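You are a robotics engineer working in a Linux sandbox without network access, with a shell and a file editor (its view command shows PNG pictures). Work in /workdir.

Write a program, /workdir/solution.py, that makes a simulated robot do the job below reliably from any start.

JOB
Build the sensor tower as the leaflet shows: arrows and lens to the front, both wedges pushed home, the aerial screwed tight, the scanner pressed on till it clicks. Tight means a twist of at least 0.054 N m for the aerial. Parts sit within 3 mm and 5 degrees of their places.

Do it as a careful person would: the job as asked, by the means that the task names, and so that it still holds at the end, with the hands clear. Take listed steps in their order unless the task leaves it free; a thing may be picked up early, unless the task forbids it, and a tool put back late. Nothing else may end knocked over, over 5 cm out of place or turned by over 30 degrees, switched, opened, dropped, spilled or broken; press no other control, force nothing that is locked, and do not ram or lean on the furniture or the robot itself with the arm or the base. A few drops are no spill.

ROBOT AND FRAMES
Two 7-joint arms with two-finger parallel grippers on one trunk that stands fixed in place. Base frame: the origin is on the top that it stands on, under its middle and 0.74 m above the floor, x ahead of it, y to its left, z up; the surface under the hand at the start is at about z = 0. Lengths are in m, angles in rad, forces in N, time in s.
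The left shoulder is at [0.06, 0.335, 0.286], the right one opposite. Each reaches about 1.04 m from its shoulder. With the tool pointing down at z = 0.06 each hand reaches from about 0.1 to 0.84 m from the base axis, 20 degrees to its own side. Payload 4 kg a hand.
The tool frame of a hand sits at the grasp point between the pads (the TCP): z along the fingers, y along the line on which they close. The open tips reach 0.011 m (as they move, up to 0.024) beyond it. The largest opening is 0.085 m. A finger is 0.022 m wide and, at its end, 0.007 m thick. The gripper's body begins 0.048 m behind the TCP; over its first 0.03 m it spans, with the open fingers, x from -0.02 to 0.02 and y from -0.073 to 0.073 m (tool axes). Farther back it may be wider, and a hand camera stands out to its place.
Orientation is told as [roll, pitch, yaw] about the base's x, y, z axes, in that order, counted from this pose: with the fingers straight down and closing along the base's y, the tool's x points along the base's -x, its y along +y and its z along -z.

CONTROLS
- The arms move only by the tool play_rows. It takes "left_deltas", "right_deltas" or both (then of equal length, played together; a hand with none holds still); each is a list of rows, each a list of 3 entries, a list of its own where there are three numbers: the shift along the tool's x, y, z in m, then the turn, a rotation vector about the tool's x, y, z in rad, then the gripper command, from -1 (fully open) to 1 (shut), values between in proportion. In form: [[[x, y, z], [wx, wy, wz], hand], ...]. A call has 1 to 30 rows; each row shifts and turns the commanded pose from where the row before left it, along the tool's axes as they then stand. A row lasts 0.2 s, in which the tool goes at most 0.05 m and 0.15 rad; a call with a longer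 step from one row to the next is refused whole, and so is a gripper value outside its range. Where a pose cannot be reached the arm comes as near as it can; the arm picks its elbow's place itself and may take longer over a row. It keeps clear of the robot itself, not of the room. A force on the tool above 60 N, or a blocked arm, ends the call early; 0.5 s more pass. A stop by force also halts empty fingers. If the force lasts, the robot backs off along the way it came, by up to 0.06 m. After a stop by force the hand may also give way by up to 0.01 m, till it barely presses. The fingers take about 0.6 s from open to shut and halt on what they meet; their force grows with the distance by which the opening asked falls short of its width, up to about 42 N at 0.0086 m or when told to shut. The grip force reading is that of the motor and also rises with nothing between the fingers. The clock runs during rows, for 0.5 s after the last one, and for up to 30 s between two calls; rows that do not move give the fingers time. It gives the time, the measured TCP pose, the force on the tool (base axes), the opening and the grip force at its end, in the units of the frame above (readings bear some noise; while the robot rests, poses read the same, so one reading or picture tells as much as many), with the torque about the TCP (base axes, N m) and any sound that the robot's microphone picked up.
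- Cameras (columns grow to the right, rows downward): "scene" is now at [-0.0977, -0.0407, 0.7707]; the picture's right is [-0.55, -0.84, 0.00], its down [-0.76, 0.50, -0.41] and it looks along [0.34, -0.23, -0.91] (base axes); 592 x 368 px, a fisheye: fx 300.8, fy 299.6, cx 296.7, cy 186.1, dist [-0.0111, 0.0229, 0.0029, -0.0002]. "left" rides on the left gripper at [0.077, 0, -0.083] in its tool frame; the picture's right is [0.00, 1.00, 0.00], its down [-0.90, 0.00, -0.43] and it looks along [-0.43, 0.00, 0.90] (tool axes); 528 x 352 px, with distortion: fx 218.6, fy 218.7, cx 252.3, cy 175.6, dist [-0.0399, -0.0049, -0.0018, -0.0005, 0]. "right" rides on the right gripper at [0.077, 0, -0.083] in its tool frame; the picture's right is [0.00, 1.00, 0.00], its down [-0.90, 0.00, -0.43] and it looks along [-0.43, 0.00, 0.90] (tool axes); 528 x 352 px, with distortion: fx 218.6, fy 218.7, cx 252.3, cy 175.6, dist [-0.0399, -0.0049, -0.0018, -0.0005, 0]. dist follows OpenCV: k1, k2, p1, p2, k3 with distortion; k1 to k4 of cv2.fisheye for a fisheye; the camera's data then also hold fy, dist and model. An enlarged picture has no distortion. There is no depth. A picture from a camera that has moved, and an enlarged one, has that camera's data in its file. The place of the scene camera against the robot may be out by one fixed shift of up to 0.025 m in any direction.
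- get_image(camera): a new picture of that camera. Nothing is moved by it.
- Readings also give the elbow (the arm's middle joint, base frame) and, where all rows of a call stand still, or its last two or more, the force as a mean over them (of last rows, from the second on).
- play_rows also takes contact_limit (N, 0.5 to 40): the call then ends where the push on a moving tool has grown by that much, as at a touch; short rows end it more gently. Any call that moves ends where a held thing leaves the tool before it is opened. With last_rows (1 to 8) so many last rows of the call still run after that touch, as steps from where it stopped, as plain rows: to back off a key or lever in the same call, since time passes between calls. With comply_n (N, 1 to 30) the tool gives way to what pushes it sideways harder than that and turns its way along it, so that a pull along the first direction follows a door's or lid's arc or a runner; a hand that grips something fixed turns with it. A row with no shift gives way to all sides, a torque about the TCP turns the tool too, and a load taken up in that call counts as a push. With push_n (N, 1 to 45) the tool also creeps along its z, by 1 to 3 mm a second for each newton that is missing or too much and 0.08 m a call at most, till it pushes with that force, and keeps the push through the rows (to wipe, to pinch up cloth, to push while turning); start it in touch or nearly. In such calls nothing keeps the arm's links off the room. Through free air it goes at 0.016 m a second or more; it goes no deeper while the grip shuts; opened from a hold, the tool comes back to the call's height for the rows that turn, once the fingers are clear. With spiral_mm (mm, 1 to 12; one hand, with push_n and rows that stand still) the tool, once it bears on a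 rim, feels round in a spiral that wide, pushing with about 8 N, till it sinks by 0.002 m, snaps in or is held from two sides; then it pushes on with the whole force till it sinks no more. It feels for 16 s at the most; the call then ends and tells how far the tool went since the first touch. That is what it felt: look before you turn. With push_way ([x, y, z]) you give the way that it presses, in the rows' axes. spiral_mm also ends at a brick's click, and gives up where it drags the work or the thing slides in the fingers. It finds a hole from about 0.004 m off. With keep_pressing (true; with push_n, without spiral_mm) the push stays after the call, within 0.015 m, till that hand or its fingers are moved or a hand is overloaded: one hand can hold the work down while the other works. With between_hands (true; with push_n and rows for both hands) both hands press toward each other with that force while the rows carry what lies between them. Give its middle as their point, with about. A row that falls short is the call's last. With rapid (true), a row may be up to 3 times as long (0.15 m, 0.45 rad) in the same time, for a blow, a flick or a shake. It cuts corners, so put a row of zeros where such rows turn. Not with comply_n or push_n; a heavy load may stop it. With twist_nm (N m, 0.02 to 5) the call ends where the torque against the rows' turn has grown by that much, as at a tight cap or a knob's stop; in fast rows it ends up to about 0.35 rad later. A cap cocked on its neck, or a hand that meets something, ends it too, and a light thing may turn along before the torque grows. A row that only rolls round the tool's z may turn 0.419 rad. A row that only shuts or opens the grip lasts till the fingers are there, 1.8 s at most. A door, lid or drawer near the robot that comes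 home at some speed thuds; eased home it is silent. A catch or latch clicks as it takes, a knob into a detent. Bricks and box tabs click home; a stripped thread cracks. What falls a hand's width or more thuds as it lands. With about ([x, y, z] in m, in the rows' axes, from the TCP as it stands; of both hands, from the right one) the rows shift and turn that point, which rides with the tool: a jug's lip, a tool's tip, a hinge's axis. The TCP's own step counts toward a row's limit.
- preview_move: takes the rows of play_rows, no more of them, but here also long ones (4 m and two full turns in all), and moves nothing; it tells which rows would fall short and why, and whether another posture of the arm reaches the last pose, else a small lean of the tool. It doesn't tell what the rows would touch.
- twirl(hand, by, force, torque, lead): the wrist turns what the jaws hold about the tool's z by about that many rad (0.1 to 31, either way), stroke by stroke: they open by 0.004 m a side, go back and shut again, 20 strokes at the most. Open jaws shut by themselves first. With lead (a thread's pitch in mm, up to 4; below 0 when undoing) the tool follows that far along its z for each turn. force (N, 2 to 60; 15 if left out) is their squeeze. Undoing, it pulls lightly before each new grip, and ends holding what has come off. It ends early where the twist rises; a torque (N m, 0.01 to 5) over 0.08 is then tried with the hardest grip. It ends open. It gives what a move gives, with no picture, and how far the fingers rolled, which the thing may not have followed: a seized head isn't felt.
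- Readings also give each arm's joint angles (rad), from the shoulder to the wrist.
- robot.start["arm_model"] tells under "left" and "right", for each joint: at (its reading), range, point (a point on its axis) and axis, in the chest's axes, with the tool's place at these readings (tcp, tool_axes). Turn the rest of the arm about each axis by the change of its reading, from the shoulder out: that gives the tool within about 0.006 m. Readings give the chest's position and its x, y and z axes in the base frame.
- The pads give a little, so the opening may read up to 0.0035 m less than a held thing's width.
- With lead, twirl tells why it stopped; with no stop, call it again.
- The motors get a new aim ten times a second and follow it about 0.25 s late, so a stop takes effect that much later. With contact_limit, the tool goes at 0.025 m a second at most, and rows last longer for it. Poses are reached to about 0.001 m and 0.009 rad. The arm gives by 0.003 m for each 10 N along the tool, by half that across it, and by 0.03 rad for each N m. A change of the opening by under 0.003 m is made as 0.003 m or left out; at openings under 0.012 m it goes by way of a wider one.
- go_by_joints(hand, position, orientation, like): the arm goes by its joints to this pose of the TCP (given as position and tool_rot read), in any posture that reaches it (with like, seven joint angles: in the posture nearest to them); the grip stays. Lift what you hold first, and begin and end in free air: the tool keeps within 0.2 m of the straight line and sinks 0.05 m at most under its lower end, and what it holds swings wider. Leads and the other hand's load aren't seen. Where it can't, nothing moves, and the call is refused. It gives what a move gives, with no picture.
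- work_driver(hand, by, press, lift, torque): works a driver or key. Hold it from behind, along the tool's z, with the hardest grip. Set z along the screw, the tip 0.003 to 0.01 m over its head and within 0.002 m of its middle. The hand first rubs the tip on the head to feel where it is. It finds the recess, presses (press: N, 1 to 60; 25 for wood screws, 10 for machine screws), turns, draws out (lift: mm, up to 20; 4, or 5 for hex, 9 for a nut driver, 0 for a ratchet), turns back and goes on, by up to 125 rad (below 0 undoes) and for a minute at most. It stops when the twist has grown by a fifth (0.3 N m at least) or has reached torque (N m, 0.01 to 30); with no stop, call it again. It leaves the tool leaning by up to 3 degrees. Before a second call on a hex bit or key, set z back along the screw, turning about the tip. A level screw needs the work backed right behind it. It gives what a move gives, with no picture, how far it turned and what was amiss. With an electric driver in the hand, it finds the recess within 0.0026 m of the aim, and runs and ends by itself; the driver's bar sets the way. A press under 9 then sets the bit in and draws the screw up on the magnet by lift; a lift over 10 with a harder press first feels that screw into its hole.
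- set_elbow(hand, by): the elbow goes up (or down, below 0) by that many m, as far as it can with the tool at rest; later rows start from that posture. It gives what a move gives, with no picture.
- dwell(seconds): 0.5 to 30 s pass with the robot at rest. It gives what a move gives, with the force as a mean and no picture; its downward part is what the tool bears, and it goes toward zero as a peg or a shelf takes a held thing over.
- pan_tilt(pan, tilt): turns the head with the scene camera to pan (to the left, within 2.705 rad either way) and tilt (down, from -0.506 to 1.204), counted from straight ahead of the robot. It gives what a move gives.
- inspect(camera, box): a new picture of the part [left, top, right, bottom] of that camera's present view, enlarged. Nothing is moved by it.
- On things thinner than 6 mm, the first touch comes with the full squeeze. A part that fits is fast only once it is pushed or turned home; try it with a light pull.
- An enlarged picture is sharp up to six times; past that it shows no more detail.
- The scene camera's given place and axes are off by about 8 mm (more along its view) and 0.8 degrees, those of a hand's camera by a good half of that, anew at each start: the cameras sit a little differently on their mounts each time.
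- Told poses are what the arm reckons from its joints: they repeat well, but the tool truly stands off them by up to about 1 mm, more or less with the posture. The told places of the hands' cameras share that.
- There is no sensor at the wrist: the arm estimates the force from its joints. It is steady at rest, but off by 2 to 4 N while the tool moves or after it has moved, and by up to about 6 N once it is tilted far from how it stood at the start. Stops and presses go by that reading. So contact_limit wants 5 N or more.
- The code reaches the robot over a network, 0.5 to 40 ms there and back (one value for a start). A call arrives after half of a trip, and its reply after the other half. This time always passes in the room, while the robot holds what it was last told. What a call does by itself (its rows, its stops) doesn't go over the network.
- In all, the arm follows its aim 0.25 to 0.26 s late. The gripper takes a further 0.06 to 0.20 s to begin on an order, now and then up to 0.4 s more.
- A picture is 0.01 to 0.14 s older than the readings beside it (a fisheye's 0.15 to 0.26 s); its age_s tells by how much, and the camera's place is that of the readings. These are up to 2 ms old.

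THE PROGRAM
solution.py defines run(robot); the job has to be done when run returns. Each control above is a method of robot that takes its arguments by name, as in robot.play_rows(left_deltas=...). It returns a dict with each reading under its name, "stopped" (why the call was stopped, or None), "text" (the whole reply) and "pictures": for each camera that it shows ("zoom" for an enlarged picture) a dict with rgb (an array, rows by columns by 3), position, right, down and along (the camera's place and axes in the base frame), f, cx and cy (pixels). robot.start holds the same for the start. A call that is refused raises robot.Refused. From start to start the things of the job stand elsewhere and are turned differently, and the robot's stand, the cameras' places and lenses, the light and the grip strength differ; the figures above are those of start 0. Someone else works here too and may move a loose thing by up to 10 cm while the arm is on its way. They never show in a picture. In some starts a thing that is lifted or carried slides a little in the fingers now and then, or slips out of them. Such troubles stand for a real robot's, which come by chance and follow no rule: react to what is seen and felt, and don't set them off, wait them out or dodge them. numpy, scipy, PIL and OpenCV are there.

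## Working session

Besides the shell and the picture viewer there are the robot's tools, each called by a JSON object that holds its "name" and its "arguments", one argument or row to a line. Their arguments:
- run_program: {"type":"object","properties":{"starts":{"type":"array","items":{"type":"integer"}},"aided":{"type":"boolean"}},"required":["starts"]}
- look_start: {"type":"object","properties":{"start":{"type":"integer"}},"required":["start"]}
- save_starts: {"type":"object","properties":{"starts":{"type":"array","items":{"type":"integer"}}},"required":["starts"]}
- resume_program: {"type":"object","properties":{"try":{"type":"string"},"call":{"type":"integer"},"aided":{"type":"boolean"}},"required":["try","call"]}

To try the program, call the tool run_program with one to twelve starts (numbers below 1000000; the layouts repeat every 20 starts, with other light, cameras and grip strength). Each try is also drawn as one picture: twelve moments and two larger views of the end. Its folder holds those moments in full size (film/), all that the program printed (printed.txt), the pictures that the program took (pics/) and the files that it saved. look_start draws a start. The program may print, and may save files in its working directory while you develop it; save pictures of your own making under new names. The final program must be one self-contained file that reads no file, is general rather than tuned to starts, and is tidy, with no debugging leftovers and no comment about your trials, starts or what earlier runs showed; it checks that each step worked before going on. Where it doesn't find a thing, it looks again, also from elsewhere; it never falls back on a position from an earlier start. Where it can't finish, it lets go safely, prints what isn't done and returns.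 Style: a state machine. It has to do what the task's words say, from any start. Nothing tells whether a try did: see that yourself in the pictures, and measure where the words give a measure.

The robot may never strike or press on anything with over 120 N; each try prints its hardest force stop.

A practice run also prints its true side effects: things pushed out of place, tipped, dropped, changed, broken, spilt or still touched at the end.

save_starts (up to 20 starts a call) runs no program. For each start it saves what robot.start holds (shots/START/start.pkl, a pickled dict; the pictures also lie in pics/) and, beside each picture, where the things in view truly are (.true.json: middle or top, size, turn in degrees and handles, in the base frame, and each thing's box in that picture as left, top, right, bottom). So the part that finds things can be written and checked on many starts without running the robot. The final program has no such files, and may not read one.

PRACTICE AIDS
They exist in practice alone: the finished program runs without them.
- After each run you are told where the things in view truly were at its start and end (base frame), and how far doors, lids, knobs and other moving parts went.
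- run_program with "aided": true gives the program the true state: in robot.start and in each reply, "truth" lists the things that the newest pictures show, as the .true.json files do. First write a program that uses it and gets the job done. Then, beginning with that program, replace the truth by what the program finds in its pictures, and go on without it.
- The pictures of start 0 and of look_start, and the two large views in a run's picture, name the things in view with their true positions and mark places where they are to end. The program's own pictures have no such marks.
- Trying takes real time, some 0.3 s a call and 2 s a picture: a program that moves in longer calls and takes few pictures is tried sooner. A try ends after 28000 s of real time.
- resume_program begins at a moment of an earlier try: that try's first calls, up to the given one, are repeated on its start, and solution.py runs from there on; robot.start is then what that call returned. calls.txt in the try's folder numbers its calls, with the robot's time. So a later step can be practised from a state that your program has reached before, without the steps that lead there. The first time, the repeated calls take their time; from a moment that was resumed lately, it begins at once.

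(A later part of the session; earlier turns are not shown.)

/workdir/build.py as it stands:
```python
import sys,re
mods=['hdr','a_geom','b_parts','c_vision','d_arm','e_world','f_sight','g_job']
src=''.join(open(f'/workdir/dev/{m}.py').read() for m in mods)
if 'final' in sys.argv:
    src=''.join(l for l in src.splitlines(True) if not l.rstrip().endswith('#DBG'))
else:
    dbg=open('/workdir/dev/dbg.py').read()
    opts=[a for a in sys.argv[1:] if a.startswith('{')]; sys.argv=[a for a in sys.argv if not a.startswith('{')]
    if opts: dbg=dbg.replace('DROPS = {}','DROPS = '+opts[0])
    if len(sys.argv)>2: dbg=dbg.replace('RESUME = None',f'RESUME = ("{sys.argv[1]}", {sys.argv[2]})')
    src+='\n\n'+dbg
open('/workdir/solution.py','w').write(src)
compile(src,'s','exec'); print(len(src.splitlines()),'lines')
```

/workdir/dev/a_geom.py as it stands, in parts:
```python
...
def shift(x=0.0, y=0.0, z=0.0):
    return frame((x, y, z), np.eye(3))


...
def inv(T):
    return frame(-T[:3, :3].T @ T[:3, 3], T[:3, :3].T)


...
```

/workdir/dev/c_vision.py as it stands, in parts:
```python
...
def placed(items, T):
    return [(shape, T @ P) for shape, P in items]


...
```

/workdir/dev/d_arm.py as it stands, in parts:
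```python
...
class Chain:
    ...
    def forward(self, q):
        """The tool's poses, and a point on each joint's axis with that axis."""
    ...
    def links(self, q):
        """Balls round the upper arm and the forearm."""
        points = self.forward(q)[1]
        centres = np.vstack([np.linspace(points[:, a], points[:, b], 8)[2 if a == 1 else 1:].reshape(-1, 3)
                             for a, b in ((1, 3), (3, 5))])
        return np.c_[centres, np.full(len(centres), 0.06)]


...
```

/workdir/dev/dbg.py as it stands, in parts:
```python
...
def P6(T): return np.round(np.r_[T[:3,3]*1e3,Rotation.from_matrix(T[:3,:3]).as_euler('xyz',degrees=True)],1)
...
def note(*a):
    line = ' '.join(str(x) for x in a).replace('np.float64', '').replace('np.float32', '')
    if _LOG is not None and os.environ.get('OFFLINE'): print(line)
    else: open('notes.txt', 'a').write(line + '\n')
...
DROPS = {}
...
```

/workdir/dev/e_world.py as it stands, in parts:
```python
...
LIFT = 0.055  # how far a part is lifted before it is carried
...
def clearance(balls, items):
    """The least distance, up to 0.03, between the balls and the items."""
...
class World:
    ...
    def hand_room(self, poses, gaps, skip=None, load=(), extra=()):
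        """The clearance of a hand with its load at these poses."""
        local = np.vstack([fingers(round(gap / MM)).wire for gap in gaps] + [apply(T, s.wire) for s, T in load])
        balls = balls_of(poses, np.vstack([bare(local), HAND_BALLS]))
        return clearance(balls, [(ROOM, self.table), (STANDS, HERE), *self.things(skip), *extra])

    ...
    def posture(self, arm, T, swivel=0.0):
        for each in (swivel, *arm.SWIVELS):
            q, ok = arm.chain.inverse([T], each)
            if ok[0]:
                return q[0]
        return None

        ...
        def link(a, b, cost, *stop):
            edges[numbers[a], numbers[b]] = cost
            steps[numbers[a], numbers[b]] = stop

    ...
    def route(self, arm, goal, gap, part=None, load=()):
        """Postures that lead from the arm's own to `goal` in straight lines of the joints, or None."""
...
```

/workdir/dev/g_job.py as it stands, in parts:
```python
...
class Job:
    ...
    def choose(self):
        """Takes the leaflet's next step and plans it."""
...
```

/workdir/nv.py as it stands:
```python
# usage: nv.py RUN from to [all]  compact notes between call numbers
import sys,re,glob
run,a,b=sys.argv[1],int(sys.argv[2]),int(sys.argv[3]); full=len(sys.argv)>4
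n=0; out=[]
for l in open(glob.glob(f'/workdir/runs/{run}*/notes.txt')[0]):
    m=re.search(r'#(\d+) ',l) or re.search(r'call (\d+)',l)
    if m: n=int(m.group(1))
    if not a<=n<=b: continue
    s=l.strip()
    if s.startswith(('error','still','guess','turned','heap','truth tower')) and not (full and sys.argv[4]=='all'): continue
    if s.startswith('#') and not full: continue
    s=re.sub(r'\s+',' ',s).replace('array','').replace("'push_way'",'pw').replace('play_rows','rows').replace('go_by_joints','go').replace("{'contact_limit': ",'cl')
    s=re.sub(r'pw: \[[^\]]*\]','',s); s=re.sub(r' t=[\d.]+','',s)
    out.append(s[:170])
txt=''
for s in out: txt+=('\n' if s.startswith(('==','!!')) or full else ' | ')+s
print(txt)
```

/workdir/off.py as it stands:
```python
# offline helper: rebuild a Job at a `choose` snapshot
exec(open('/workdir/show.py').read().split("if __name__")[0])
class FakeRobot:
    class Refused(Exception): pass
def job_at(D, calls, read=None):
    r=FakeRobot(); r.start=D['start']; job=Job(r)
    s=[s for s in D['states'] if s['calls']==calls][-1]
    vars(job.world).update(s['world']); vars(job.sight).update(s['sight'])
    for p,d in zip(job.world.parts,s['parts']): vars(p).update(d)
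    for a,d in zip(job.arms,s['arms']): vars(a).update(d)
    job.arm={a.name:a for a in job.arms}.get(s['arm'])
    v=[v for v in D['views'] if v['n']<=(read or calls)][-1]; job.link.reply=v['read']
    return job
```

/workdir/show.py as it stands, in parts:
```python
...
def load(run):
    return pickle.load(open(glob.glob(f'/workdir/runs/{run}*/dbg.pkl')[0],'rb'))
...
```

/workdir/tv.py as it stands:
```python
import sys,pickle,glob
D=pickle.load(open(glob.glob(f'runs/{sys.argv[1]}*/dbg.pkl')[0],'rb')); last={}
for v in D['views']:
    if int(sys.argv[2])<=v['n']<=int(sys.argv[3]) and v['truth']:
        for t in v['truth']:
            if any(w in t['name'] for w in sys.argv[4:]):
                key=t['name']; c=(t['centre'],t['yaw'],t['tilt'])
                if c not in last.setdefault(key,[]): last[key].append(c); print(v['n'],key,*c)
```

```bash
cd /workdir && ls runs | grep -E '^03' ; python nv.py 031_start170 138 215 full | cut -c1-190; python tv.py 031_start170 100 260 base; sed -n 1,40p show.py
```

```text
030_start159
031_start163
031_start164
031_start165
031_start166
031_start167
031_start168
031_start169
031_start170

#138 rows left 1 p=[326. 122.6 122.6] F=[0.9, -0.5, 0.7] gap=0.0199 gf=0.0
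#139 rows left 15 cl12} p=[326.1 122.5 193.3] F=[0.4, -0.4, -2.9] gap=0.0199 gf=0.1
== verify right wall call 139
#140 view left f=355
tower 0.91 [ 0.03 0.56 0.13 -0. 0.13 0.14]
sits right wall 1.9 [ 0.57 -0.08 -0.44 0.09 -0.54 -0.03]
== choose right wall call 140
== approach rear panel call 140
#141 rows left 1 p=[326.1 122.6 193.2] F=[0.5, -0.3, -2.9] gap=0.028 gf=0.1
#142 go left p=[329.5 311.3 148.5] F=[-0.3, -0.5, -0.5] gap=0.028 gf=0.1
#143 view left f=312
holder 1.84 [-0.14 0.41 0.41 0.05 -0.12 -0.03]
loose 2.0 [ 0.02 -0.11 -0.02 0. 0.01 -0.04] [329.7 310.8 12. 0. 0. -89.7]
== grasp rear panel call 143
#144 rows left 1 p=[329.7 311. 148.7] F=[-0.3, -0.5, -0.6] gap=0.028 gf=0.0
#145 rows left 19 cl7} p=[329. 310.4 78.7] F=[0.6, 1.0, 0.3] gap=0.028 gf=0.1
#146 view left f=213
loose 1.99 [-0.11 0.19 -0.07 -0. -0. -0.03] [329.9 310.9 11.9 -0. 0. -89.7]
#147 rows left 1 p=[329.7 310.9 78.7] F=[1.0, 0.2, -0.4] gap=0.028 gf=0.0
#148 rows left 1 p=[329.6 310.8 78.8] F=[1.2, 0.2, -0.2] gap=0.0123 gf=42.0
== lift rear panel call 148
#149 rows left 14 cl15} p=[330. 311.3 133.7] F=[0.8, 0.9, -3.4] gap=0.0123 gf=42.4
== carry rear panel call 149
#150 go left p=[330.4 311.1 203.6] F=[0.7, -0.8, -3.6] gap=0.0123 gf=41.5
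#151 go left p=[286.2 88.3 205.6] F=[1.1, 2.1, -3.0] gap=0.0123 gf=41.2
#152 rows left 1 p=[286.3 88.5 205.7] F=[0.8, 1.8, -2.1] gap=0.0245 gf=0.1 ['heard: thud'] [('heard', 'thud')]
#153 rows left 3 p=[286.3 88.5 205.6] F=[0.8, 1.8, -2.1] gap=0.0245 gf=0.0
#154 rows left 1 p=[286.3 88.5 205.6] F=[0.8, 1.7, -2.2] gap=0.0 gf=31.5
!! INDUCED drop of the rear panel in carry
truth notched front panel [0.28, 0.311, 0.047] -90.0 0 [0.012, 0.082]
truth windowed rear panel [0.134, 0.091, 0.006] -86.0 90 [0.0, 0.013]
truth panel holder [0.356, 0.297, 0.017] -90.0 0 [0.0, 0.034]
== recover rear panel call 155
#156 rows left 1 p=[286.3 88.5 205.6] F=[0.7, 1.8, -2.1] gap=0.008 gf=0.1
#157 rows left 15 cl12} p=[286.6 88.7 277. ] F=[-0.1, 1.3, -2.5] gap=0.008 gf=0.1
== survey rear panel call 157
#158 go left p=[467.7 329.3 694.1] F=[1.9, -1.7, 1.6] gap=0.008 gf=0.0
#159 view scene f=363
#160 view scene f=847
#161 view scene f=936
#162 view scene f=857
#163 view scene f=927
#164 view scene f=1013
#165 view scene f=934
seek CAMERA [(1.8), (1.18), (1.11), (0.92), (0.88)] [ 63.9 62.1 -0. 0. 0. -134.9]
== choose rear panel call 165
== search rear panel call 165
#166 go left p=[305.2 159.7 293.1] F=[1.9, 0.2, -1.7] gap=0.008 gf=0.0
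#167 view left f=482
tower 0.83 [ 0.72 -0.37 -0.74 0.01 -0.15 0.12]
#168 view left f=263
#169 go left p=[338.6 36.5 292.8] F=[0.5, 0.8, -0.5] gap=0.008 gf=0.1
#170 view left f=236
#171 go left p=[212.2 88.9 292.9] F=[0.9, -1.0, -0.9] gap=0.008 gf=0.1
#172 view left f=340
hunt [2.5 1.63 1.57 1.42 1.34 1.29 1.25 1.16] 53
found [133. 92. 6.] 88 truth [([0.28, 0.311, 0.047], 0), ([0.134, 0.091, 0.006], 90)]
== search rear panel call 172
#173 go left p=[157.6 135.1 187.4] F=[1.6, -1.0, -1.4] gap=0.008 gf=0.0
#174 view left f=259
tower 0.88 [-0.22 -0.66 0.54 -0.19 0.04 -0.04]
#175 view left f=396
#176 go left p=[157.6 49. 187.3] F=[1.3, 1.8, -1.1] gap=0.008 gf=0.1
#177 view left f=397
#178 go left p=[ 85.1 105.2 187.4] F=[1.7, -1.7, -1.2] gap=0.008 gf=0.0
#179 view left f=446
hunt [2.29 2.29 2.29 1.47 1.47 1.32 1.13 1.1 ] 59
twins [(1.71), (1.07), (1.07), (1.7)]
finer [((1.71), ([98.9, 89.2, 7.3, 91.1, 0. , 94. ])), ((1.69), ([99. , 89.2, 6.6, 90. , 0. , 94. ]))]
found [134. 92. 7.] 90 truth [([0.28, 0.311, 0.047], 0), ([0.134, 0.091, 0.006], 90)]
== choose rear panel call 179
== approach rear panel call 179
#180 rows left 1 p=[ 85.2 105.1 187.4] F=[1.6, -1.6, -1.0] gap=0.0851 gf=0.1
#181 go left p=[135.2 72.7 82.4] F=[0.7, 1.0, -0.5] gap=0.0851 gf=0.0
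#182 view left f=315
loose 1.98 [ 0.2 -0.21 -0.04 -0.07 -0.04 0.14] [98.9 89.4 6.4 89.9 -0.1 94. ]
== grasp rear panel call 182
#183 rows left 1 p=[135.3 72.7 82.3] F=[0.6, 1.1, -0.5] gap=0.0851 gf=0.1
#184 rows left 19 cl7} p=[133.3 108. 21.4] F=[0.8, 0.9, -0.3] gap=0.0851 gf=0.0
#185 view left f=174
loose 1.91 [-0.31 0.36 -0.4 -0.06 -0.07 -0.06] [98.6 89.1 6.8 89.9 -0.1 93.9]
#186 rows left 1 p=[132.2 108. 22.5] F=[1.4, 1.4, -1.3] gap=0.0851 gf=0.0
#187 rows left 1 p=[132.1 107.5 22.6] F=[1.4, 1.4, -1.2] gap=0.0696 gf=42.2
== lift rear panel call 187
#188 rows left 14 cl15} p=[132.1 107.9 77.5] F=[1.2, 0.2, -5.5] gap=0.0696 gf=41.7
== carry rear panel call 188
#189 go left p=[132. 108. 107.9] F=[0.7, 0.6, -5.7] gap=0.0696 gf=41.4
#190 go left p=[ 365.9 -141.6 226. ] F=[-0.8, 2.2, -0.6] gap=0.0696 gf=41.7
#191 go left p=[ 526.1 -265.7 551.3] F=[-0.3, -0.6, -0.1] gap=0.0696 gf=42.1
#192 go left p=[ 534. -289.4 102.4] F=[1.7, -0.7, 2.5] gap=0.0696 gf=41.1
== set_down rear panel call 192
#193 view left f=220
held 0.93 [-0.08 -0.07 -0.15 0.11 0.05 -0.05]
#194 rows left 21 cl7} p=[ 534.8 -290.3 47.8] F=[1.5, 1.5, 7.7] gap=0.0696 gf=42.2
#195 rows left 1 p=[ 534.7 -290.2 47.5] F=[1.3, 0.7, 4.1] gap=0.0788 gf=0.0
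#196 rows left 15 cl12} p=[ 473.5 -289.8 79.5] F=[3.0, 0.9, 1.1] gap=0.0788 gf=0.0
== choose rear panel call 196
== approach rear panel call 196
#197 rows left 1 p=[ 473.1 -290. 79.4] F=[3.0, 0.9, 1.0] gap=0.0287 gf=0.2
#198 go left p=[ 478.9 -319.2 257.1] F=[-0.1, 0.7, 1.8] gap=0.0287 gf=0.1
#199 go left p=[ 549.8 -212.3 171.3] F=[0.6, -2.0, 1.9] gap=0.0287 gf=0.1
#200 view left f=438
loose 1.96 [-0.09 0.4 -1.07 -0.07 0.1 -0. ] [ 549.6 -326. 64.1 -179.8 89.9 -89.8]
== grasp rear panel call 200
#201 rows left 1 p=[ 549.8 -213.5 171.5] F=[0.9, -1.5, 1.6] gap=0.0287 gf=0.0
#202 rows left 19 cl7} p=[ 549.2 -262.5 122.2] F=[1.0, 0.2, 1.6] gap=0.0287 gf=0.1
#203 view left f=270
loose 2.0 [-0.09 -0.4 0.39 -0.03 0.01 0. ] [ 550. -325.6 64.2 178.5 89.9 -91.4]
#204 rows left 1 p=[ 549.2 -262.4 122.5] F=[1.0, 0.3, 1.7] gap=0.0287 gf=0.0
#205 rows left 1 p=[ 550.3 -262.2 122.2] F=[0.2, 0.1, 1.8] gap=0.0129 gf=42.5
== lift rear panel call 205
#206 rows left 14 cl15} p=[ 549.9 -261.6 178.5] F=[0.6, -0.6, -1.0] gap=0.0129 gf=42.0
== carry rear panel call 206
#207 go left p=[ 549.4 -261.3 208.1] F=[0.9, -0.5, 1.3] gap=0.0129 gf=41.2
#208 go left p=[ 218.4 -110. 118.4] F=[2.3, -1.8, -4.1] gap=0.0129 gf=42.3
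== set_down rear panel call 208
#209 view left f=427
held 0.94 [-0.06 -0.06 -0.21 -0.27 0. -0.01]
#210 rows left 21 cl7} p=[ 218.6 -110. 64.3] F=[2.2, 0.7, -1.2] gap=0.0129 gf=41.2 ['stopped in row 20 (left hand): the force on the tool changed by as much as was asked;
#211 rows left 1 p=[ 218.6 -110. 64.3] F=[2.2, 0.6, -1.3] gap=0.0206 gf=0.1
#212 rows left 15 cl12} p=[ 268.5 -110.3 113.8] F=[0.5, -0.3, -2.6] gap=0.0206 gf=0.0
== choose rear panel call 212
== approach rear panel call 212
#213 rows left 1 p=[ 268.9 -110. 113.9] F=[1.3, 0.0, -2.2] gap=0.0287 gf=0.1
#214 go left p=[ 287.7 -130.5 233.8] F=[1.3, 0.5, -3.6] gap=0.0287 gf=0.0
#215 go left p=[ 160.4 -109.6 137.2] F=[2.3, 0.7, -2.2] gap=0.0287 gf=0.0
102 tower base [0.326, 0.078, 0.011] 88.0 0
140 tower base [0.325, 0.078, 0.011] 88.0 0
209 tower base [0.326, 0.101, 0.011] 84.0 0
# usage: show.py RUN view[:k,k] ...   draws the last (or given) fits on these views
import sys,os,pickle
os.environ['OFFLINE']='1'
def load_code():
    for f in ['hdr','a_geom','b_parts','c_vision','d_arm','e_world','f_sight','g_job','dbg']: exec(open(f'/workdir/dev/{f}.py').read(),globals())
load_code()
import glob
def load(run):
    return pickle.load(open(glob.glob(f'/workdir/runs/{run}*/dbg.pkl')[0],'rb'))
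def view_of(D,n):
    v=[v for v in D['views'] if v['n']==n][0]; R=v['told']
    w=View(dict(rgb=v['rgb'],right=R[:3,0],down=R[:3,1],along=R[:3,2],position=R[:3,3],f=v['f'],cx=v['centre'][0],cy=v['centre'][1]),inv(R)@v['T']); w.read=v['read']; return w
def its(l): return [(eval(n),T) for n,T in l]
if __name__=='__main__':
    D=load(sys.argv[1]); ims=[]; args=sys.argv[2:]; fx=1; cols=2
    for a in args:
        if a[0]=='x': fx=float(a[1:]); continue
        if a[0]=='c': cols=int(a[1:]); continue
        n,_,ks=a.partition(':'); n=int(n); v=view_of(D,n); F=[f for f in D['fits'] if f['n']==n]
        if ks=='-': F=[]
        elif ks: F=[F[int(k)] for k in ks.split(',')]
        else:
            b={}
            for f in F:
                k=tuple(x for x,_ in f['items'])
                if k not in b or f['support']>b[k]['support']: b[k]=f
            F=list(b.values())
        im=draw(v,[])
        for f in F:
            p,_,_,rim=v.edges(placed(its(f['items']),f['T']),its(f['hiders']),5)
            for (x,y),r in zip(v.project(p),rim): cv2.circle(im,(int(((x+.5)*2-.5)*16),int(((y+.5)*2-.5)*16)),16,(0,255,0) if r else (0,0,255),-1,cv2.LINE_AA,4)
        cv2.putText(im,str(n),(10,40),0,1.2,(0,255,255),2); ims.append(im)
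    tile(ims,min(cols,len(ims)),fx*.75,'/workdir/m.png')
def strip(D,n,fits,half=70,scale=3):
    """narrow crops round the held part, raw and with the given fits"""
    v=view_of(D,n); out=[]
    for f in [None]+fits:
        im=draw(v,[],scale=scale,gain=2.0)
        if f:
            p,_,_,rim=v.edges(placed(its(f['items']),f['T']),its(f['hiders']),3)
```

```bash
cd /workdir && cat dev/hdr.py dev/b_parts.py
```

```text
"""Builds the sensor tower from its kit.

The parts are modelled as prisms and found by fitting their colours and edges to the pictures. Job, at the end of the
file, is the state machine. Each of the leaflet's steps goes through

    choose, approach, grasp, lift, carry, lower, sink (or slide_in), screw_on or press_on, release, pinch, verify,

as far as these apply to the part. A state whose check fails raises Trouble, and that leads to recover: a part that is
still held is withdrawn and tried again; one that isn't is searched for, if need be shoved free or set down to be
gripped anew, and then taken again.
"""
import collections
import functools
import heapq
import itertools
import math

import cv2
import numpy as np
from scipy import ndimage
from scipy.optimize import least_squares
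from scipy.sparse.csgraph import dijkstra
from scipy.spatial.transform import Rotation




# ---------------------------------------------------------------- the kit
# Each shape has its foot at z = 0 and its front towards -y.

BASE = Shape(
    Prism("blue", rect(-95, 95, -85, 85, 10), 4, 16.6, bevel=0.3,
          holes=[rect(x - 6.9, x + 6.9, y - 12.75, y + 12.75) for x in (-45, 45) for y in (-21.1, 21.1)]),
    Prism("black", rect(-25.6, 25.6, -18.6, 18.6), 16.6, 21.7, holes=[rect(-22.6, 22.6, -15.6, 15.6)]),
    Prism("cream", mirrored([(0, -82), (9, -70), (3.2, -70), (3.2, -60)]), 16.65, 16.65))
GYRO = Shape(
    Prism("red", rect(-22, 22, -15, 15), 0, 22, bevel=1.0),
    Prism("white", mirrored([(0, -11), (9, 2), (3.1, 2), (3.1, 11.3)]), 22.05, 22.05))
WALL = Shape(Prism("blue", mirrored(
    [(9.1, 12), (9.1, 1.5), (10.6, 0), (31.4, 0), (32.9, 1.5), (32.9, 12), (64, 12), (64, 82), (53.1, 82),
     (51.9, 80.8), (51.9, 46.5), (38.1, 46.5), (38.1, 80.8), (36.9, 82), (17.9, 82), (17.9, 114.7),
     (15.9, 116.7)]), -6.3, 6.3, "y", holes=[rect(-7, 7, 93.8, 104.5)], bevel=0.3))
PANEL_HALF = [(36.9, 0), (38.1, 1.2), (38.1, 35.5), (51.9, 35.5), (51.9, 1.2), (53.1, 0), (64, 0), (64, 69.9)]
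REAR = Shape(Prism("blue", mirrored(PANEL_HALF), -6.3, 6.3, "y", holes=[rect(-22, 22, 40, 56.2, 3)], bevel=0.3))
FRONT = Shape(Prism("blue", mirrored(PANEL_HALF + [(14.8, 69.9), (13.6, 68.7), (13.6, 39.7)]), -6.3, 6.3, "y",
                    bevel=0.3))
CAMERA = Shape(
    Prism("grey", mirrored([(19.8, -13), (19.8, -0.7), (13.1, -0.7), (13.1, 13.05), (19.8, 13.05), (19.8, 18)]),
          0, 28.6, bevel=0.8),
    Prism("black", disc(8, 0, 11.5, 24), -18, -13, "y", bevel=0.8))
ROOF = Shape(
    Prism("blue", rect(-80, 80, -62, 62, 8), 0, 12.6, bevel=0.3,
          holes=[rect(x - 6.95, x + 6.95, -18.65, 18.65) for x in (-45, 45)]),
    Prism("black", disc(15.15), 12.6, 24, bevel=1.2),
    Prism("brass", disc(5.85, 56, 46, 6), 12.6, 16),
    Prism("brass", disc(3, 56, 46, 16), 16, 24.6, bevel=1.0))
WEDGE = Shape(Prism("yellow", [(18, 0), (18, 26), (4.1, 26), (4.1, 9.8), (-8.9, 9.8), (-18, 6), (-18, 1.5), (-16, 0)],
                    -6.3, 6.3, "y", bevel=0.8))
AERIAL = Shape(
    *(Prism("black", disc(radius, sides=24), low, high, soft_top=True)
      for radius, low, high in ((5.7, 13, 28), (5.25, 26, 43.5), (3.9, 41, 64), (3.55, 62, 84), (2.1, 82, 85.5))),
    Prism("brass", disc(6.7, sides=24), 0, 13, bevel=0.5, soft_top=True))
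SCANNER = Shape(
    Prism("black", disc(27), 0, 22.2, holes=[disc(15.4)]),
    Prism("black", disc(24.3), 22.2, 46.5, bevel=3.0),
    Prism("orange", disc(24.6), 24.1, 27.2))
HOLDER = Shape(
    block(-90, 90, -100, 100, 0, 12, "wood"),
    *(block(-51, 21, y + side - 4, y + side + 4, 12, 34, "wood") for y in (-75, -25, 25, 75) for side in (-11, 11)))
LEAFLET = Shape(Prism("white", [(-96.5, 0), (96.5, 0), (96.5, 3), (45, 265), (42, 265)], -210, 210, "x"))
TABLE = Shape(Prism("table", rect(-400, 400, -600, 600), 0, 0))
MARKS = {BASE: Shape(BASE.prisms[2]), GYRO: Shape(GYRO.prisms[1]), CAMERA: Shape(CAMERA.prisms[1]),
         ROOF: Shape(*ROOF.prisms[2:])}  # what tells a thing's way round


# The gripper, in the tool frame. The balls (x, y, z, radius) go round its body, its cameras and the wrist.
FULL_GAP = 0.085
PALM = Shape(block(-21, 21, -32, 32, -78, -56))
DOWN = frame((0, 0, 0), np.diag([-1.0, 1.0, -1.0]))
HAND_BALLS = MM * np.array(
    [(0, y, -68, 21) for y in (-20, 0, 20)] + [(0, 0, z, 41) for z in (-112, -135)]
    + [(0, 0, z, 46) for z in range(-160, -300, -27)] + [(82, y, -98, 23) for y in (-8, 8)]
    + [(50, 0, -105, 20), (-42, 0, -100, 23)] + [(62, y, -154, 24) for y in (-28, 0, 28)], float)


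def protrusion(gap):
    """How far the fingertips reach beyond the TCP at this opening."""
    return math.sqrt(0.05715 ** 2 - (gap / 2 - 0.0055) ** 2) - 0.0325


@functools.lru_cache(None)
def fingers(gap_mm):
    """Both fingers at this opening."""
    y, tip, shut = gap_mm / 2, protrusion(gap_mm * MM) / MM, 1 - gap_mm * MM / FULL_GAP
    knuckle = [(y + 2, tip - 37.5), (y + 14, tip - 37.5), (y + 31, tip - 47), (69 - 8 * shut, 26 * shut - 86),
               (64 - 6 * shut, 22 * shut - 94), (8, -90), (8, -72)]
    outlines = [(rect(y, y + 7, tip - 37.5, tip), 11), (rect(y + 7, y + 13, tip - 37.5, tip - 6.5), 7.5),
                (knuckle, 18), (knuckle, 6)]
    return Shape(*(Prism("black", [(side * a, b) for a, b in outline], -half, half, "x")
                   for outline, half in outlines for side in (-1, 1)))


class Grip:
    """A way to hold a part: the middle of the pads' touch, the width between them, how far the fingertips
    go beyond that middle (all in mm), and the tool's axes."""

    def __init__(self, at, width, depth, axes, cost):
        self.touch, self.width, self.cost = np.array(at) * MM, width * MM, cost
        self.T = shift(*self.touch) @ axes @ shift(z=depth * MM - protrusion(self.width))


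def from_above(at, width, depth, yaws=(0, 180), leans=(0, 12, -12, 24, -24, 36, -36), cost=0.0):
    return [Grip(at, width, depth, turn(z=yaw * DEG) @ turn(y=lean * DEG) @ DOWN, cost)
            for yaw in yaws for lean in leans]


def resting(shape, up):
    """The pose of a shape that lies on z = 0 with its middle over the origin and this side of it up."""
    R = frame((0, 0, 0), Rotation.align_vectors([UP], [up])[0].as_matrix())
    return shift(*-apply(R, shape.middle)[:2], -apply(R, shape.a)[:, 2].min()) @ R


def steep(tool):
    """Whether a hand at this pose leans too far to work over the table."""
    return tool[2, 2] > -math.cos(62 * DEG)


ROUND = range(0, 360, 15)
SIDES = [(0, 1, 0), (0, -1, 0), (1, 0, 0), (-1, 0, 0)]


class Kind:
    """What is the same for all parts of one kind.

    grips: those it can be built in with; clamps: the places, widths and axes of further ones, to turn it over;
    entries: the distances (mm) from its seat at which it meets what takes it; way: its way in;
    stop: the distance (mm) from its seat at which it is still to be made fast;
    turns: the yaws at which it looks the same; sides: those that may be up when it is laid down."""

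    def __init__(self, shape, grips, clamps, entries, way=(0, 0, -1), stop=0, turns=(0,), sides=SIDES):
        self.shape, self.grips, self.clamps, self.stop = shape, grips, clamps, stop * MM
        self.entries, self.way = np.array(entries) * MM, np.array(way, float)
        self.turns, self.round = [turn(z=yaw * DEG) for yaw in turns], len(turns) > 2
        self.rests = [resting(shape, up) for up in [UP, *sides]]
        self.lies = self.rests + [resting(shape, up) for up in [*SIDES, -UP]]

    def deepest(self, at, width, axes):
        """The deepest grip with these axes that keeps the hand off the part and the table, if it has enough hold."""
        hand = np.vstack([HAND_BALLS, bare(fingers(round(width) + 6).wire)])
        for depth in range(10, -14, -1):
            grip = Grip(at, width, depth, axes, 0.3)
            if (all(steep(T @ grip.T) or apply(T @ grip.T, fingers(round(width)).wire)[:, 2].min() > 1.5 * MM
                    for T in self.lies)
                    and self.shape.distance(apply(grip.T, hand[:, :3]), hand[:, 3]).min() > 1.5 * MM):
                pad = MM * np.mgrid[-10:11:2, 0:1, -35:0:2].reshape(3, -1).T + (0, 0, protrusion(grip.width))
                gaps = [self.shape.distance(apply(grip.T, pad + (0, y, 0)), np.zeros(len(pad)))
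                        for y in (-grip.width / 2, grip.width / 2)]
                area = 4 * np.sum(np.max(gaps, axis=0) < 0.8 * MM)
                grip.cost += 50 / (area + 1)
                return grip if area > 45 and np.min(gaps) > -0.5 * MM else None
        return None

    def all_grips(self):
        """The grips to build it in with, and those on its clamps from every side."""
        onto = {"x": turn(z=90 * DEG), "y": HERE, "z": turn(x=90 * DEG)}
        found = []
        for (at, width, axis), lean, flip in itertools.product(self.clamps, ROUND, (0, 180)):
            axes = onto[axis] @ turn(y=lean * DEG) @ turn(z=flip * DEG) @ DOWN
            grips = filter(None, (self.deepest(at + aside * axes[:3, 0], width, axes) for aside in (0, 5, -5)))
            found += sorted(grips, key=lambda grip: grip.cost + 10 * np.linalg.norm(grip.touch - MM * np.array(at)))[:1]
        return self.grips + found


PANEL_CLAMPS = [((x, 0, 53), 12.6, "y") for x in (-48, 48)] + [((x, 0, 35), 70, "z") for x in (-57, -25, 25, 57)]
KINDS = {
    "gyro": Kind(
        GYRO, from_above((0, 0, 16), 30, 6.5) + from_above((0, 0, 16), 44, 6.5, (90, 270)),
        [((0, 0, 11), width, axis) for width, axis in zip((44, 30, 22), "xyz")], [5.1]),
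    "wall": Kind(
        WALL, from_above((0, 0, 107), 12.6, 14),
        [((0, 0, 93), 35.8, "x")] + [((x, 0, 47), 70, "z") for x in (-58, 58)]
        + [((x, 0, 30), 12.6, "y") for x in (-50, 50)], [12], turns=(0, 180)),
    "rear panel": Kind(
        REAR, from_above((0, 0, 60), 12.6, 18), PANEL_CLAMPS + [((0, 0, 35), 70, "z")], [70, 34.5], turns=(0, 180)),
    "front panel": Kind(
        FRONT, from_above((0, 0, 33), 12.6, 7.5, leans=[0])
        + from_above((22, 0, 58), 12.6, 11, cost=0.7) + from_above((-22, 0, 58), 12.6, 11, cost=0.7),
        PANEL_CLAMPS, [70, 34.5], turns=(0, 180)),
    "camera": Kind(
        CAMERA, from_above((0, 2.5, 25), 31, 4),
        [((0, -3, 14.3), 39.6, "x"), ((0, 0, 11.5), 36, "y"), ((0, 2, 14.3), 28.6, "z")], [30], sides=SIDES[1:]),
    "roof": Kind(ROOF, from_above((0, 0, 19), 30.3, 5, ROUND, [0]), [], [35], sides=[]),
    "wedge": Kind(
        WEDGE, from_above((16.5, 0, 16), 12.6, 9),
        [((10, 0, 11), 12.6, "y"), ((11, 0, 13), 26, "z"), ((11, 0, 22), 13.9, "x")],
        [22.1], way=(-1, 0, 0), stop=15, sides=SIDES[:2] + SIDES[3:]),
    "aerial": Kind(
        AERIAL, from_above((0, 0, 32), 11.6, 7, [0], [0]), [((0, 0, 19), 11.6, "y")],
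        [8.6, 4], stop=4, turns=ROUND, sides=[(1, 0, 0.04)]),
    "scanner": Kind(
        SCANNER, from_above((0, 0, 37), 48.6, 8), [((0, 0, 15), 54, "y")],
        [11.5], stop=2, turns=ROUND, sides=[(1, 0, 0), (0, 0, -1)]),
}

PINCHES = from_above((4.7, 0, 17.5), 26.5, 5.5, (90, 270), (0, 15, -15))  # on a wedge's head and the tab before it

# The leaflet's steps in their order: name, kind, place on the base, what takes it, place on the holder.
WALLS = ["left wall", "right wall"]
STEPS = [
    ("gyro module", "gyro", shift(z=0.0166), ["base"], None),
    ("left wall", "wall", flat(-0.045, 0, 0.0046, 90 * DEG), ["base"], shift(-0.015, 0.075, 0.012)),
    ("right wall", "wall", flat(0.045, 0, 0.0046, 90 * DEG), ["base"], shift(-0.015, 0.025, 0.012)),
    ("rear panel", "rear panel", shift(0, 0.045, 0.0166), WALLS, shift(-0.015, -0.025, 0.012)),
    ("front panel", "front panel", shift(0, -0.045, 0.0166), WALLS, shift(-0.015, -0.075, 0.012)),
    ("camera", "camera", shift(0, -0.0512, 0.0564), ["front panel"], None),
    ("roof", "roof", shift(z=0.0866), WALLS, None),
    ("left wedge", "wedge", flat(-0.0472, 0, 0.0992, 180 * DEG), ["left wall"], None),
    ("right wedge", "wedge", flat(0.0472, 0, 0.0992, 0), ["right wall"], None),
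    ("aerial", "aerial", shift(0.056, 0.046, 0.1026), ["roof"], shift(0.077, 0.05, 0.012)),
    ("scanner", "scanner", shift(z=0.0992), ["roof"], None),
]
```

```bash
cd /workdir && cat > t50.py <<'EOF'
exec(open('off.py').read())
import io,contextlib
D=load('031_start170'); job=job_at(D,179,185); w=job.world; arm=job.arms[0]
part=[p for p in w.parts if not p.done][0]; job.part=part
job.link.reply=[v for v in D['views'] if v['n']==179][0]['read']
job.choose(); plan=job.plan
print(P6(plan.pick.T),P6(plan.place.T), plan.pick.q, plan.place.q)
hold=inv(plan.grip.T); part.T=None
q0=w.posture(arm,shift(z=LIFT)@plan.pick.T,plan.pick.swivel)
job.link.reply=dict(job.link.reply); job.link.reply['left_joint angles']=q0.tolist()
path=w.route(arm,w.posture(arm,plan.goal.over@inv(hold),plan.place.swivel),0.07,part,[(part.shape,hold)])
tower=placed(w.tower(),w.base)
for a,b in zip([q0]+path,path):
    print('leg',np.round(a,2),np.round(b,2),P6(arm.chain.forward(b[None])[0][0])[:3])
    for q in np.linspace(a,b,13):
        T=arm.chain.forward(q[None])[0][0]
        print('   ',P6(T)[:3],'links %.1f'%(1e3*clearance(arm.chain.links(q[None]),tower)),'hand %.1f'%(1e3*w.hand_room([T],[0.07],part,[(part.shape,hold)])))
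EOF
python t50.py
```

```text
[132.8 107.9  21.7 180.   30.  -86. ] [ 534.9 -290.    47.7 -180.   -60.    -0. ] [1.35 0.76 0.   2.07 0.1  0.83 0.06] [ 1.25  1.31  0.    0.93  1.3   1.02 -2.07]
leg [1.35 0.63 0.   2.06 0.09 0.98 0.08] [1.35 0.56 0.   2.04 0.09 1.07 0.09] [132.7 107.9 106.7]
    [132.7 107.9  76.7] links 30.0 hand 25.4
    [132.8 107.8  79.2] links 30.0 hand 26.5
    [132.8 107.8  81.7] links 30.0 hand 27.7
    [132.8 107.7  84.2] links 30.0 hand 29.1
    [132.8 107.7  86.7] links 30.0 hand 30.0
    [132.8 107.6  89.2] links 30.0 hand 30.0
    [132.8 107.6  91.7] links 30.0 hand 30.0
    [132.8 107.6  94.2] links 30.0 hand 30.0
    [132.8 107.7  96.7] links 30.0 hand 30.0
    [132.8 107.7  99.2] links 30.0 hand 30.0
    [132.8 107.8 101.7] links 30.0 hand 30.0
    [132.8 107.8 104.2] links 30.0 hand 30.0
    [132.7 107.9 106.7] links 30.0 hand 30.0
leg [1.35 0.56 0.   2.04 0.09 1.07 0.09] [ 1.25  0.61  0.    0.96  1.27  1.04 -2.  ] [ 526.7 -265.6  551.9]
    [132.7 107.9 106.7] links 30.0 hand 30.0
    [171.9  64.9 110.4] links 30.0 hand 30.0
    [211.6  21.3 120.2] links 30.0 hand 23.0
    [251.2 -22.2 136.6] links 30.0 hand 20.6
    [290.5 -64.5 159.6] links 30.0 hand 30.0
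    [ 328.8 -104.9  189.3] links 30.0 hand 30.0
    [ 365.6 -142.5  225.6] links 30.0 hand 30.0
    [ 400.4 -176.3  268.1] links 30.0 hand 30.0
    [ 432.7 -205.7  316.4] links 30.0 hand 30.0
    [ 462.  -229.8  369.7] links 30.0 hand 30.0
    [ 487.7 -248.1  427.4] links 30.0 hand 30.0
    [ 509.4 -260.1  488.4] links 30.0 hand 30.0
    [ 526.7 -265.6  551.9] links 30.0 hand 30.0
leg [ 1.25  0.61  0.    0.96  1.27  1.04 -2.  ] [ 1.25  1.21  0.    0.96  1.27  1.04 -2.  ] [ 534.9 -289.9  102.7]
    [ 526.7 -265.6  551.9] links 30.0 hand 30.0
    [ 530.7 -277.4  516. ] links 30.0 hand 30.0
    [ 534.  -287.4  479.4] links 30.0 hand 30.0
    [ 536.8 -295.7  442.4] links 30.0 hand 30.0
    [ 539.  -302.2  404.9] links 30.0 hand 30.0
    [ 540.6 -307.   367.2] links 30.0 hand 30.0
    [ 541.6 -310.   329.3] links 30.0 hand 30.0
    [ 542.  -311.1  291.2] links 30.0 hand 30.0
    [ 541.8 -310.5  253.2] links 30.0 hand 30.0
    [ 541.  -308.   215.2] links 30.0 hand 30.0
    [ 539.5 -303.8  177.4] links 30.0 hand 30.0
    [ 537.5 -297.7  139.9] links 30.0 hand 30.0
    [ 534.9 -289.9  102.7] links 30.0 hand 30.0
```

```bash
cd /workdir && ls runs/031_start170 runs/031_start170/film; sed -n '186,210p' runs/031_start170/calls.txt | cut -c1-250; tail -20 runs/031_start170/printed.txt | cut -c1-200
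```

```text
runs/031_start170:
calls.txt
dbg.pkl
film
film.png
notes.txt
pics
printed.txt
solution.py

runs/031_start170/film:
00_0s.png
01_51s.png
02_81s.png
03_124s.png
04_194s.png
05_263s.png
06_367s.png
07_510s.png
08_661s.png
09_980s.png
10_1079s.png
11_1232s.png
186 423.5 s play_rows
187 425.1 s play_rows
188 428.4 s play_rows
189 430.0 s go_by_joints
190 433.7 s go_by_joints
191 437.4 s go_by_joints
192 439.8 s go_by_joints
193 439.8 s inspect
194 444.7 s play_rows
195 446.1 s play_rows
196 449.6 s play_rows
197 478.2 s play_rows
198 479.7 s go_by_joints
199 491.1 s go_by_joints
200 491.1 s inspect
201 492.0 s play_rows
202 496.3 s play_rows
203 496.3 s inspect
204 497.1 s play_rows
205 498.0 s play_rows
206 501.3 s play_rows
207 502.3 s go_by_joints
208 509.6 s go_by_joints
209 509.6 s inspect
210 514.4 s play_rows
grasp: the gyro module isn't between the fingers
carry: INDUCED drop of the rear panel in carry
lower: the tower isn't where it was
approach: the roof isn't where it was
carry: INDUCED drop of the scanner in carry
The tower is built.
calls 510 cpu 217
```

```bash
cd /workdir && python nv.py 031_start163 318 378 full | cut -c1-150; python tv.py 031_start163 300 400 base wedge; cat runs/031_start163/printed.txt | cut -c1-200
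```

```text
#318 rows right 14 cl15} p=[191.4 198.2 105.8] F=[-2.1, 1.7, -3.8] gap=0.0476 gf=30.7
== carry scanner call 318
#319 go right p=[272.7 62.2 288.2] F=[-3.9, 2.0, -4.1] gap=0.0476 gf=30.2
#320 rows right 1 p=[272.8 62.3 288. ] F=[-3.9, 2.1, -2.9] gap=0.0608 gf=0.1 ['heard: thud, thud, thud'] [('heard', 'thud, thud, thud')]
#321 rows right 3 p=[272.7 62.3 287.9] F=[-3.8, 2.0, -3.1] gap=0.0608 gf=0.0
#322 rows right 1 p=[272.7 62.3 287.9] F=[-3.8, 1.9, -3.0] gap=0.0 gf=23.1
!! INDUCED drop of the scanner in carry
truth laser scanner [0.424, 0.018, 0.027] 2.0 98 [-0.014, 0.067]
== recover scanner call 323
#324 rows right 1 p=[272.8 62.3 287.9] F=[-3.7, 2.0, -3.0] gap=0.008 gf=0.1
#325 rows right 15 cl12} p=[264.7 48.3 356.4] F=[-3.2, 0.8, -1.9] gap=0.008 gf=0.1
== survey scanner call 325
#326 go right p=[ 467.6 -328.4 694.1] F=[-1.2, 6.3, -2.2] gap=0.008 gf=0.0
#327 view scene f=348
#328 view scene f=813
#329 view scene f=892
#330 view scene f=796
#331 view scene f=913
#332 view scene f=992
#333 view scene f=895
seek BASE [(0.68), (0.35)] [230. 36.4 -0. 0. 0. -92.1]
== choose scanner call 333
== search scanner call 333
#334 go left p=[293.4 136.8 287.6] F=[-0.8, 2.3, -2.2] gap=0.0184 gf=0.1
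#335 view left f=390
tower 0.75 [-0.19 0.1 -0.35 -0.05 0.02 -0.11]
#336 view left f=326
#337 go left p=[327. 17. 288.] F=[-0.9, 1.1, -2.1] gap=0.0184 gf=0.1
#338 view left f=274
#339 go left p=[203.9 66.8 287.4] F=[-1.4, 1.0, -3.2] gap=0.0184 gf=0.0
#340 view left f=410
hunt [2.05 2.04 2.02 1.35 1.32 1.3 1.26 1.02] 19
found [425. 19. 26.] 98 truth [([0.424, 0.018, 0.027], 98)]
== search scanner call 340
#341 go left p=[433.6 55.1 181.2] F=[-0.4, 1.9, -2.5] gap=0.0184 gf=0.1
#342 view left f=247
tower 0.83 [ 0.42 -0.39 0.24 -0.05 -0.18 0.19]
#343 view left f=579
#344 go left p=[451.2 -6.9 182. ] F=[-0.1, 1.3, -0.7] gap=0.0184 gf=0.1
#345 view left f=502
#346 go left p=[388.7 8.1 181.5] F=[-0.5, 2.4, -2.1] gap=0.0184 gf=0.0
#347 view left f=578
hunt [1.92 1.92 1.92 1.92 1.91 1.91 1.9 1.9 ] 70
twins [(1.75), (0.72), (0.74), (1.73)]
finer [((1.74), ([421.3, 41.6, 30.4, 104.9, 58.8, 19.8])), ((1.04), ([420.7, 42.1, 27.8, 104.9, 88.4, 22.9]))]
found [424. 19. 27.] 98 truth [([0.424, 0.018, 0.027], 98)]
== choose scanner call 347
== approach scanner call 347
#348 rows left 1 p=[388.8 8.2 181.4] F=[-0.2, 2.4, -2.0] gap=0.07 gf=0.0
#349 go left p=[424.5 16.4 107.9] F=[-1.2, 1.0, -2.1] gap=0.07 gf=0.1
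#350 view left f=481
loose 1.61 [-0.14 0.02 0.27 -0.15 -0.14 -0.02] [ 421.3 41.3 30.5 -180. 82.5 97.1]
== grasp scanner call 350
#351 rows left 1 p=[424.6 16.6 108.1] F=[-0.7, 2.4, -3.2] gap=0.07 gf=0.0
#352 rows left 18 cl7} p=[423.2 25.2 38.5] F=[0.3, -0.4, -2.4] gap=0.07 gf=0.1
#353 view left f=266
loose 1.59 [ 0.12 -0.01 -0.12 -0.09 0.04 -0.01] [ 421.3 41.4 30.4 -180. 82.4 97.2]
#354 rows left 1 p=[423.2 25.2 38.9] F=[0.4, -0.3, -2.6] gap=0.07 gf=0.0
#355 rows left 1 p=[423.3 25.1 39. ] F=[0.3, -0.6, -2.0] gap=0.0536 gf=30.7
== lift scanner call 355
#356 rows left 14 cl15} p=[423.2 25. 93.7] F=[-0.4, 2.7, -5.1] gap=0.0536 gf=30.8
== carry scanner call 356
#357 go left p=[ 336.1 -207.6 92.9] F=[-0.4, 0.6, -3.6] gap=0.0536 gf=30.5
== set_down scanner call 357
#358 view left f=408
held 0.78 [ 0.13 0.24 -0.19 -0.01 -0.03 -0.05]
#359 rows left 21 cl7} p=[ 336.1 -207.3 38.1] F=[-2.1, 3.0, 2.2] gap=0.0536 gf=30.6
#360 rows left 1 p=[ 336.1 -207.3 38.1] F=[-1.1, 1.2, -3.0] gap=0.0628 gf=0.0
#361 rows left 15 cl12} p=[ 336. -207. 105.6] F=[-1.1, 2.0, -4.2] gap=0.0628 gf=0.0
== choose scanner call 361
== approach scanner call 361
#362 rows left 1 p=[ 335.9 -207. 105.1] F=[-1.2, 2.1, -4.4] gap=0.0656 gf=0.1
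#363 go left p=[ 380.8 -129.9 146.2] F=[-1.0, 0.6, -5.8] gap=0.0656 gf=0.1
#364 go left p=[ 380.5 -129.5 75.8] F=[-2.9, 1.6, -5.6] gap=0.0656 gf=0.2
#365 view left f=485
loose 1.17 [-0.03 6.07 5. 1.63 -0.16 0. ] [ 336.1 -218.8 27. -178.9 -89.8 60.5]
== grasp scanner call 365
#366 rows left 1 p=[ 385.9 -127. 75.6] F=[-2.0, 2.6, -4.9] gap=0.0656 gf=0.0
#367 rows left 18 cl7} p=[ 358.2 -177. 34.7] F=[-1.7, 3.5, -2.7] gap=0.0656 gf=0.0
#368 view left f=337
loose 0.91 [ 0.01 0.34 0.55 0.91 -0.1 -0.01] [ 336.7 -218.5 27. -179.9 -89.7 62.4]
#369 rows left 3 p=[ 359.1 -175.7 35. ] F=[-2.4, 5.5, -6.2] gap=0.0656 gf=0.1
#370 rows left 1 p=[ 359.1 -175.7 35.1] F=[-2.5, 5.3, -6.1] gap=0.0472 gf=30.8
== lift scanner call 370
#371 rows left 14 cl15} p=[ 358.5 -175.9 89.7] F=[-0.3, 0.3, -7.1] gap=0.0472 gf=30.7
== carry scanner call 371
#372 go left p=[ 386.8 -191.9 224.3] F=[-1.2, 4.2, -7.8] gap=0.0472 gf=30.8
#373 go left p=[265.2 31.2 261.8] F=[0.3, 1.4, -3.3] gap=0.0472 gf=30.6
#374 go left p=[265. 31.2 191.1] F=[0.1, 1.3, -2.3] gap=0.0472 gf=30.8
== lower scanner call 374
#375 view left f=509
held 0.89 [-1.24 0.35 -0.19 -0.11 6.63 -0.01]
#376 view left f=313
tower 0.41 [ 2.19 -0.33 1.27 0.32 0.04 -0.05]
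tower 0.38 [ 1.95 1.08 0.58 -0.42 0.1 0.42]
!! the tower isn't where it was
truth laser scanner [0.272, 0.037, 0.166] 177.0 7 [0.137, 0.194]
== recover scanner call 377
== withdraw scanner call 377
#378 rows left 5 cl20} p=[264.8 31.1 211.2] F=[-0.8, 2.8, -3.2] gap=0.0472 gf=30.9
300 tower base [0.272, 0.036, 0.011] -93.0 0
300 wedge [0.275, 0.083, 0.112] 87.0 0
300 wedge [0.269, -0.011, 0.112] -93.0 0
308 wedge [0.274, 0.084, 0.112] 87.0 0
308 wedge [0.269, -0.011, 0.112] -94.0 0
327 wedge [0.269, 0.254, 0.025] 2.0 0
375 tower base [0.275, 0.05, 0.011] -93.0 0
375 wedge [0.272, 0.002, 0.112] -94.0 0
carry: INDUCED drop of the scanner in carry
lower: the tower isn't where it was
inspect: the left wedge isn't in its place
pinch: there is no way to push the left wedge home
pinch: there is no way to push the left wedge home
pinch: there is no way to push the left wedge home
pinch: there is no way to push the left wedge home
pinch: there is no way to push the left wedge home
pinch: there is no way to push the left wedge home
pinch: there is no way to push the left wedge home
pinch: there is no way to push the left wedge home
pinch: there is no way to push the left wedge home
pinch: there is no way to push the left wedge home
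pinch: there is no way to push the left wedge home
pinch: there is no way to push the left wedge home
Not done: left wedge
calls 855 cpu 296
```

```bash
cd /workdir && cat >> dev/dbg.py <<'EOF'
_trace_call = trace_call
def trace_call(link, control, args):
    _trace_call(link, control, args)
    if DROPS.get('watch') and control in ('go_by_joints', 'play_rows'):
        seen = []
        for cam in ('scene', args.get('hand') or ('left' if 'left_deltas' in args else 'right')):
            t = link.robot.get_image(camera=cam)['truth']
            seen += [(x['centre'], x['yaw']) for x in (t['things'] if isinstance(t, dict) else t) if 'base' in x['name']]
            if seen: break
        note('   base', seen[:1], np.round(link.reply['left_joint angles'], 2), np.round(link.reply['right_joint angles'], 2))
        if _CALLS[0] > DROPS['watch']: raise SystemExit
EOF
python build.py "{'watch':209}" 031_start170 179; grep -n "choose" runs/031_start170/notes.txt | sed -n 5,12p; sed -n '178,180p' runs/031_start170/calls.txt
```

```text
2358 lines
257:== choose left wall call 118 t=261.7
311:== choose right wall call 140 t=297.1
369:== choose rear panel call 165 t=327.5
396:== choose rear panel call 179 t=380.2
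432:== choose rear panel call 196 t=449.6
466:== choose rear panel call 212 t=518.8
557:== choose rear panel call 250 t=573.6
617:== choose front panel call 274 t=615.8
178 380.2 s go_by_joints
179 380.2 s inspect
180 411.5 s play_rows
```

{"name": "resume_program", "arguments": {
  "try": "031_start170",
  "call": 179,
  "aided": true
}}

```text
start 170: the program ran to its end; ended at 507 s after 57 calls; force stops 0; side effects: tw rear is still touched; picture: runs/032_start170/film.png
truly, at the start (base frame, m): tower base middle [0.328, 0.079, 0.011], turned 88.0 degrees; gyro module middle [0.186, 0.031, 0.011], turned -74.0 degrees; tabbed side wall middle [0.38, 0.312, 0.07], turned -90.0 degrees; tabbed side wall middle [0.43, 0.312, 0.07], turned -90.0 degrees; notched front panel middle [0.28, 0.311, 0.047], turned -90.0 degrees; windowed rear panel middle [0.33, 0.311, 0.047], turned -90.0 degrees; camera middle [0.122, 0.06, 0.015], turned -141.0 degrees; roof plate middle [0.336, -0.124, 0.012], turned -94.0 degrees; wedge middle [0.249, -0.275, 0.013], turned -108.0 degrees; wedge middle [0.437, -0.167, 0.013], turned -70.0 degrees; laser scanner middle [0.164, 0.207, 0.024], turned -1.0 degrees; aerial middle [0.406, 0.22, 0.055], turned -90.0 degrees; panel holder middle [0.356, 0.297, 0.017], turned -90.0 degrees; leaflet middle [0.58, 0.094, 0.133], turned -88.0 degrees
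truly, at the end (base frame, m): tower base middle [0.325, 0.102, 0.011], turned 84.0 degrees; gyro module middle [0.326, 0.102, 0.028], turned 84.0 degrees; tabbed side wall middle [0.331, 0.147, 0.063], turned 174.0 degrees; tabbed side wall middle [0.321, 0.058, 0.063], turned 174.0 degrees; notched front panel middle [0.28, 0.311, 0.047], turned -90.0 degrees; windowed rear panel middle [0.162, -0.11, 0.047], turned 0.0 degrees; camera middle [0.063, 0.062, 0.015], turned -135.0 degrees; roof plate middle [0.281, -0.069, 0.012], turned -96.0 degrees; wedge middle [0.249, -0.275, 0.013], turned -108.0 degrees; wedge middle [0.437, -0.167, 0.013], turned -70.0 degrees; laser scanner middle [0.164, 0.207, 0.024], turned -1.0 degrees; aerial middle [0.406, 0.22, 0.055], turned -90.0 degrees; leaflet middle [0.58, 0.094, 0.133], turned -88.0 degrees; panel holder middle [0.356, 0.297, 0.017], turned -90.0 degrees
calls 210 cpu 54
```

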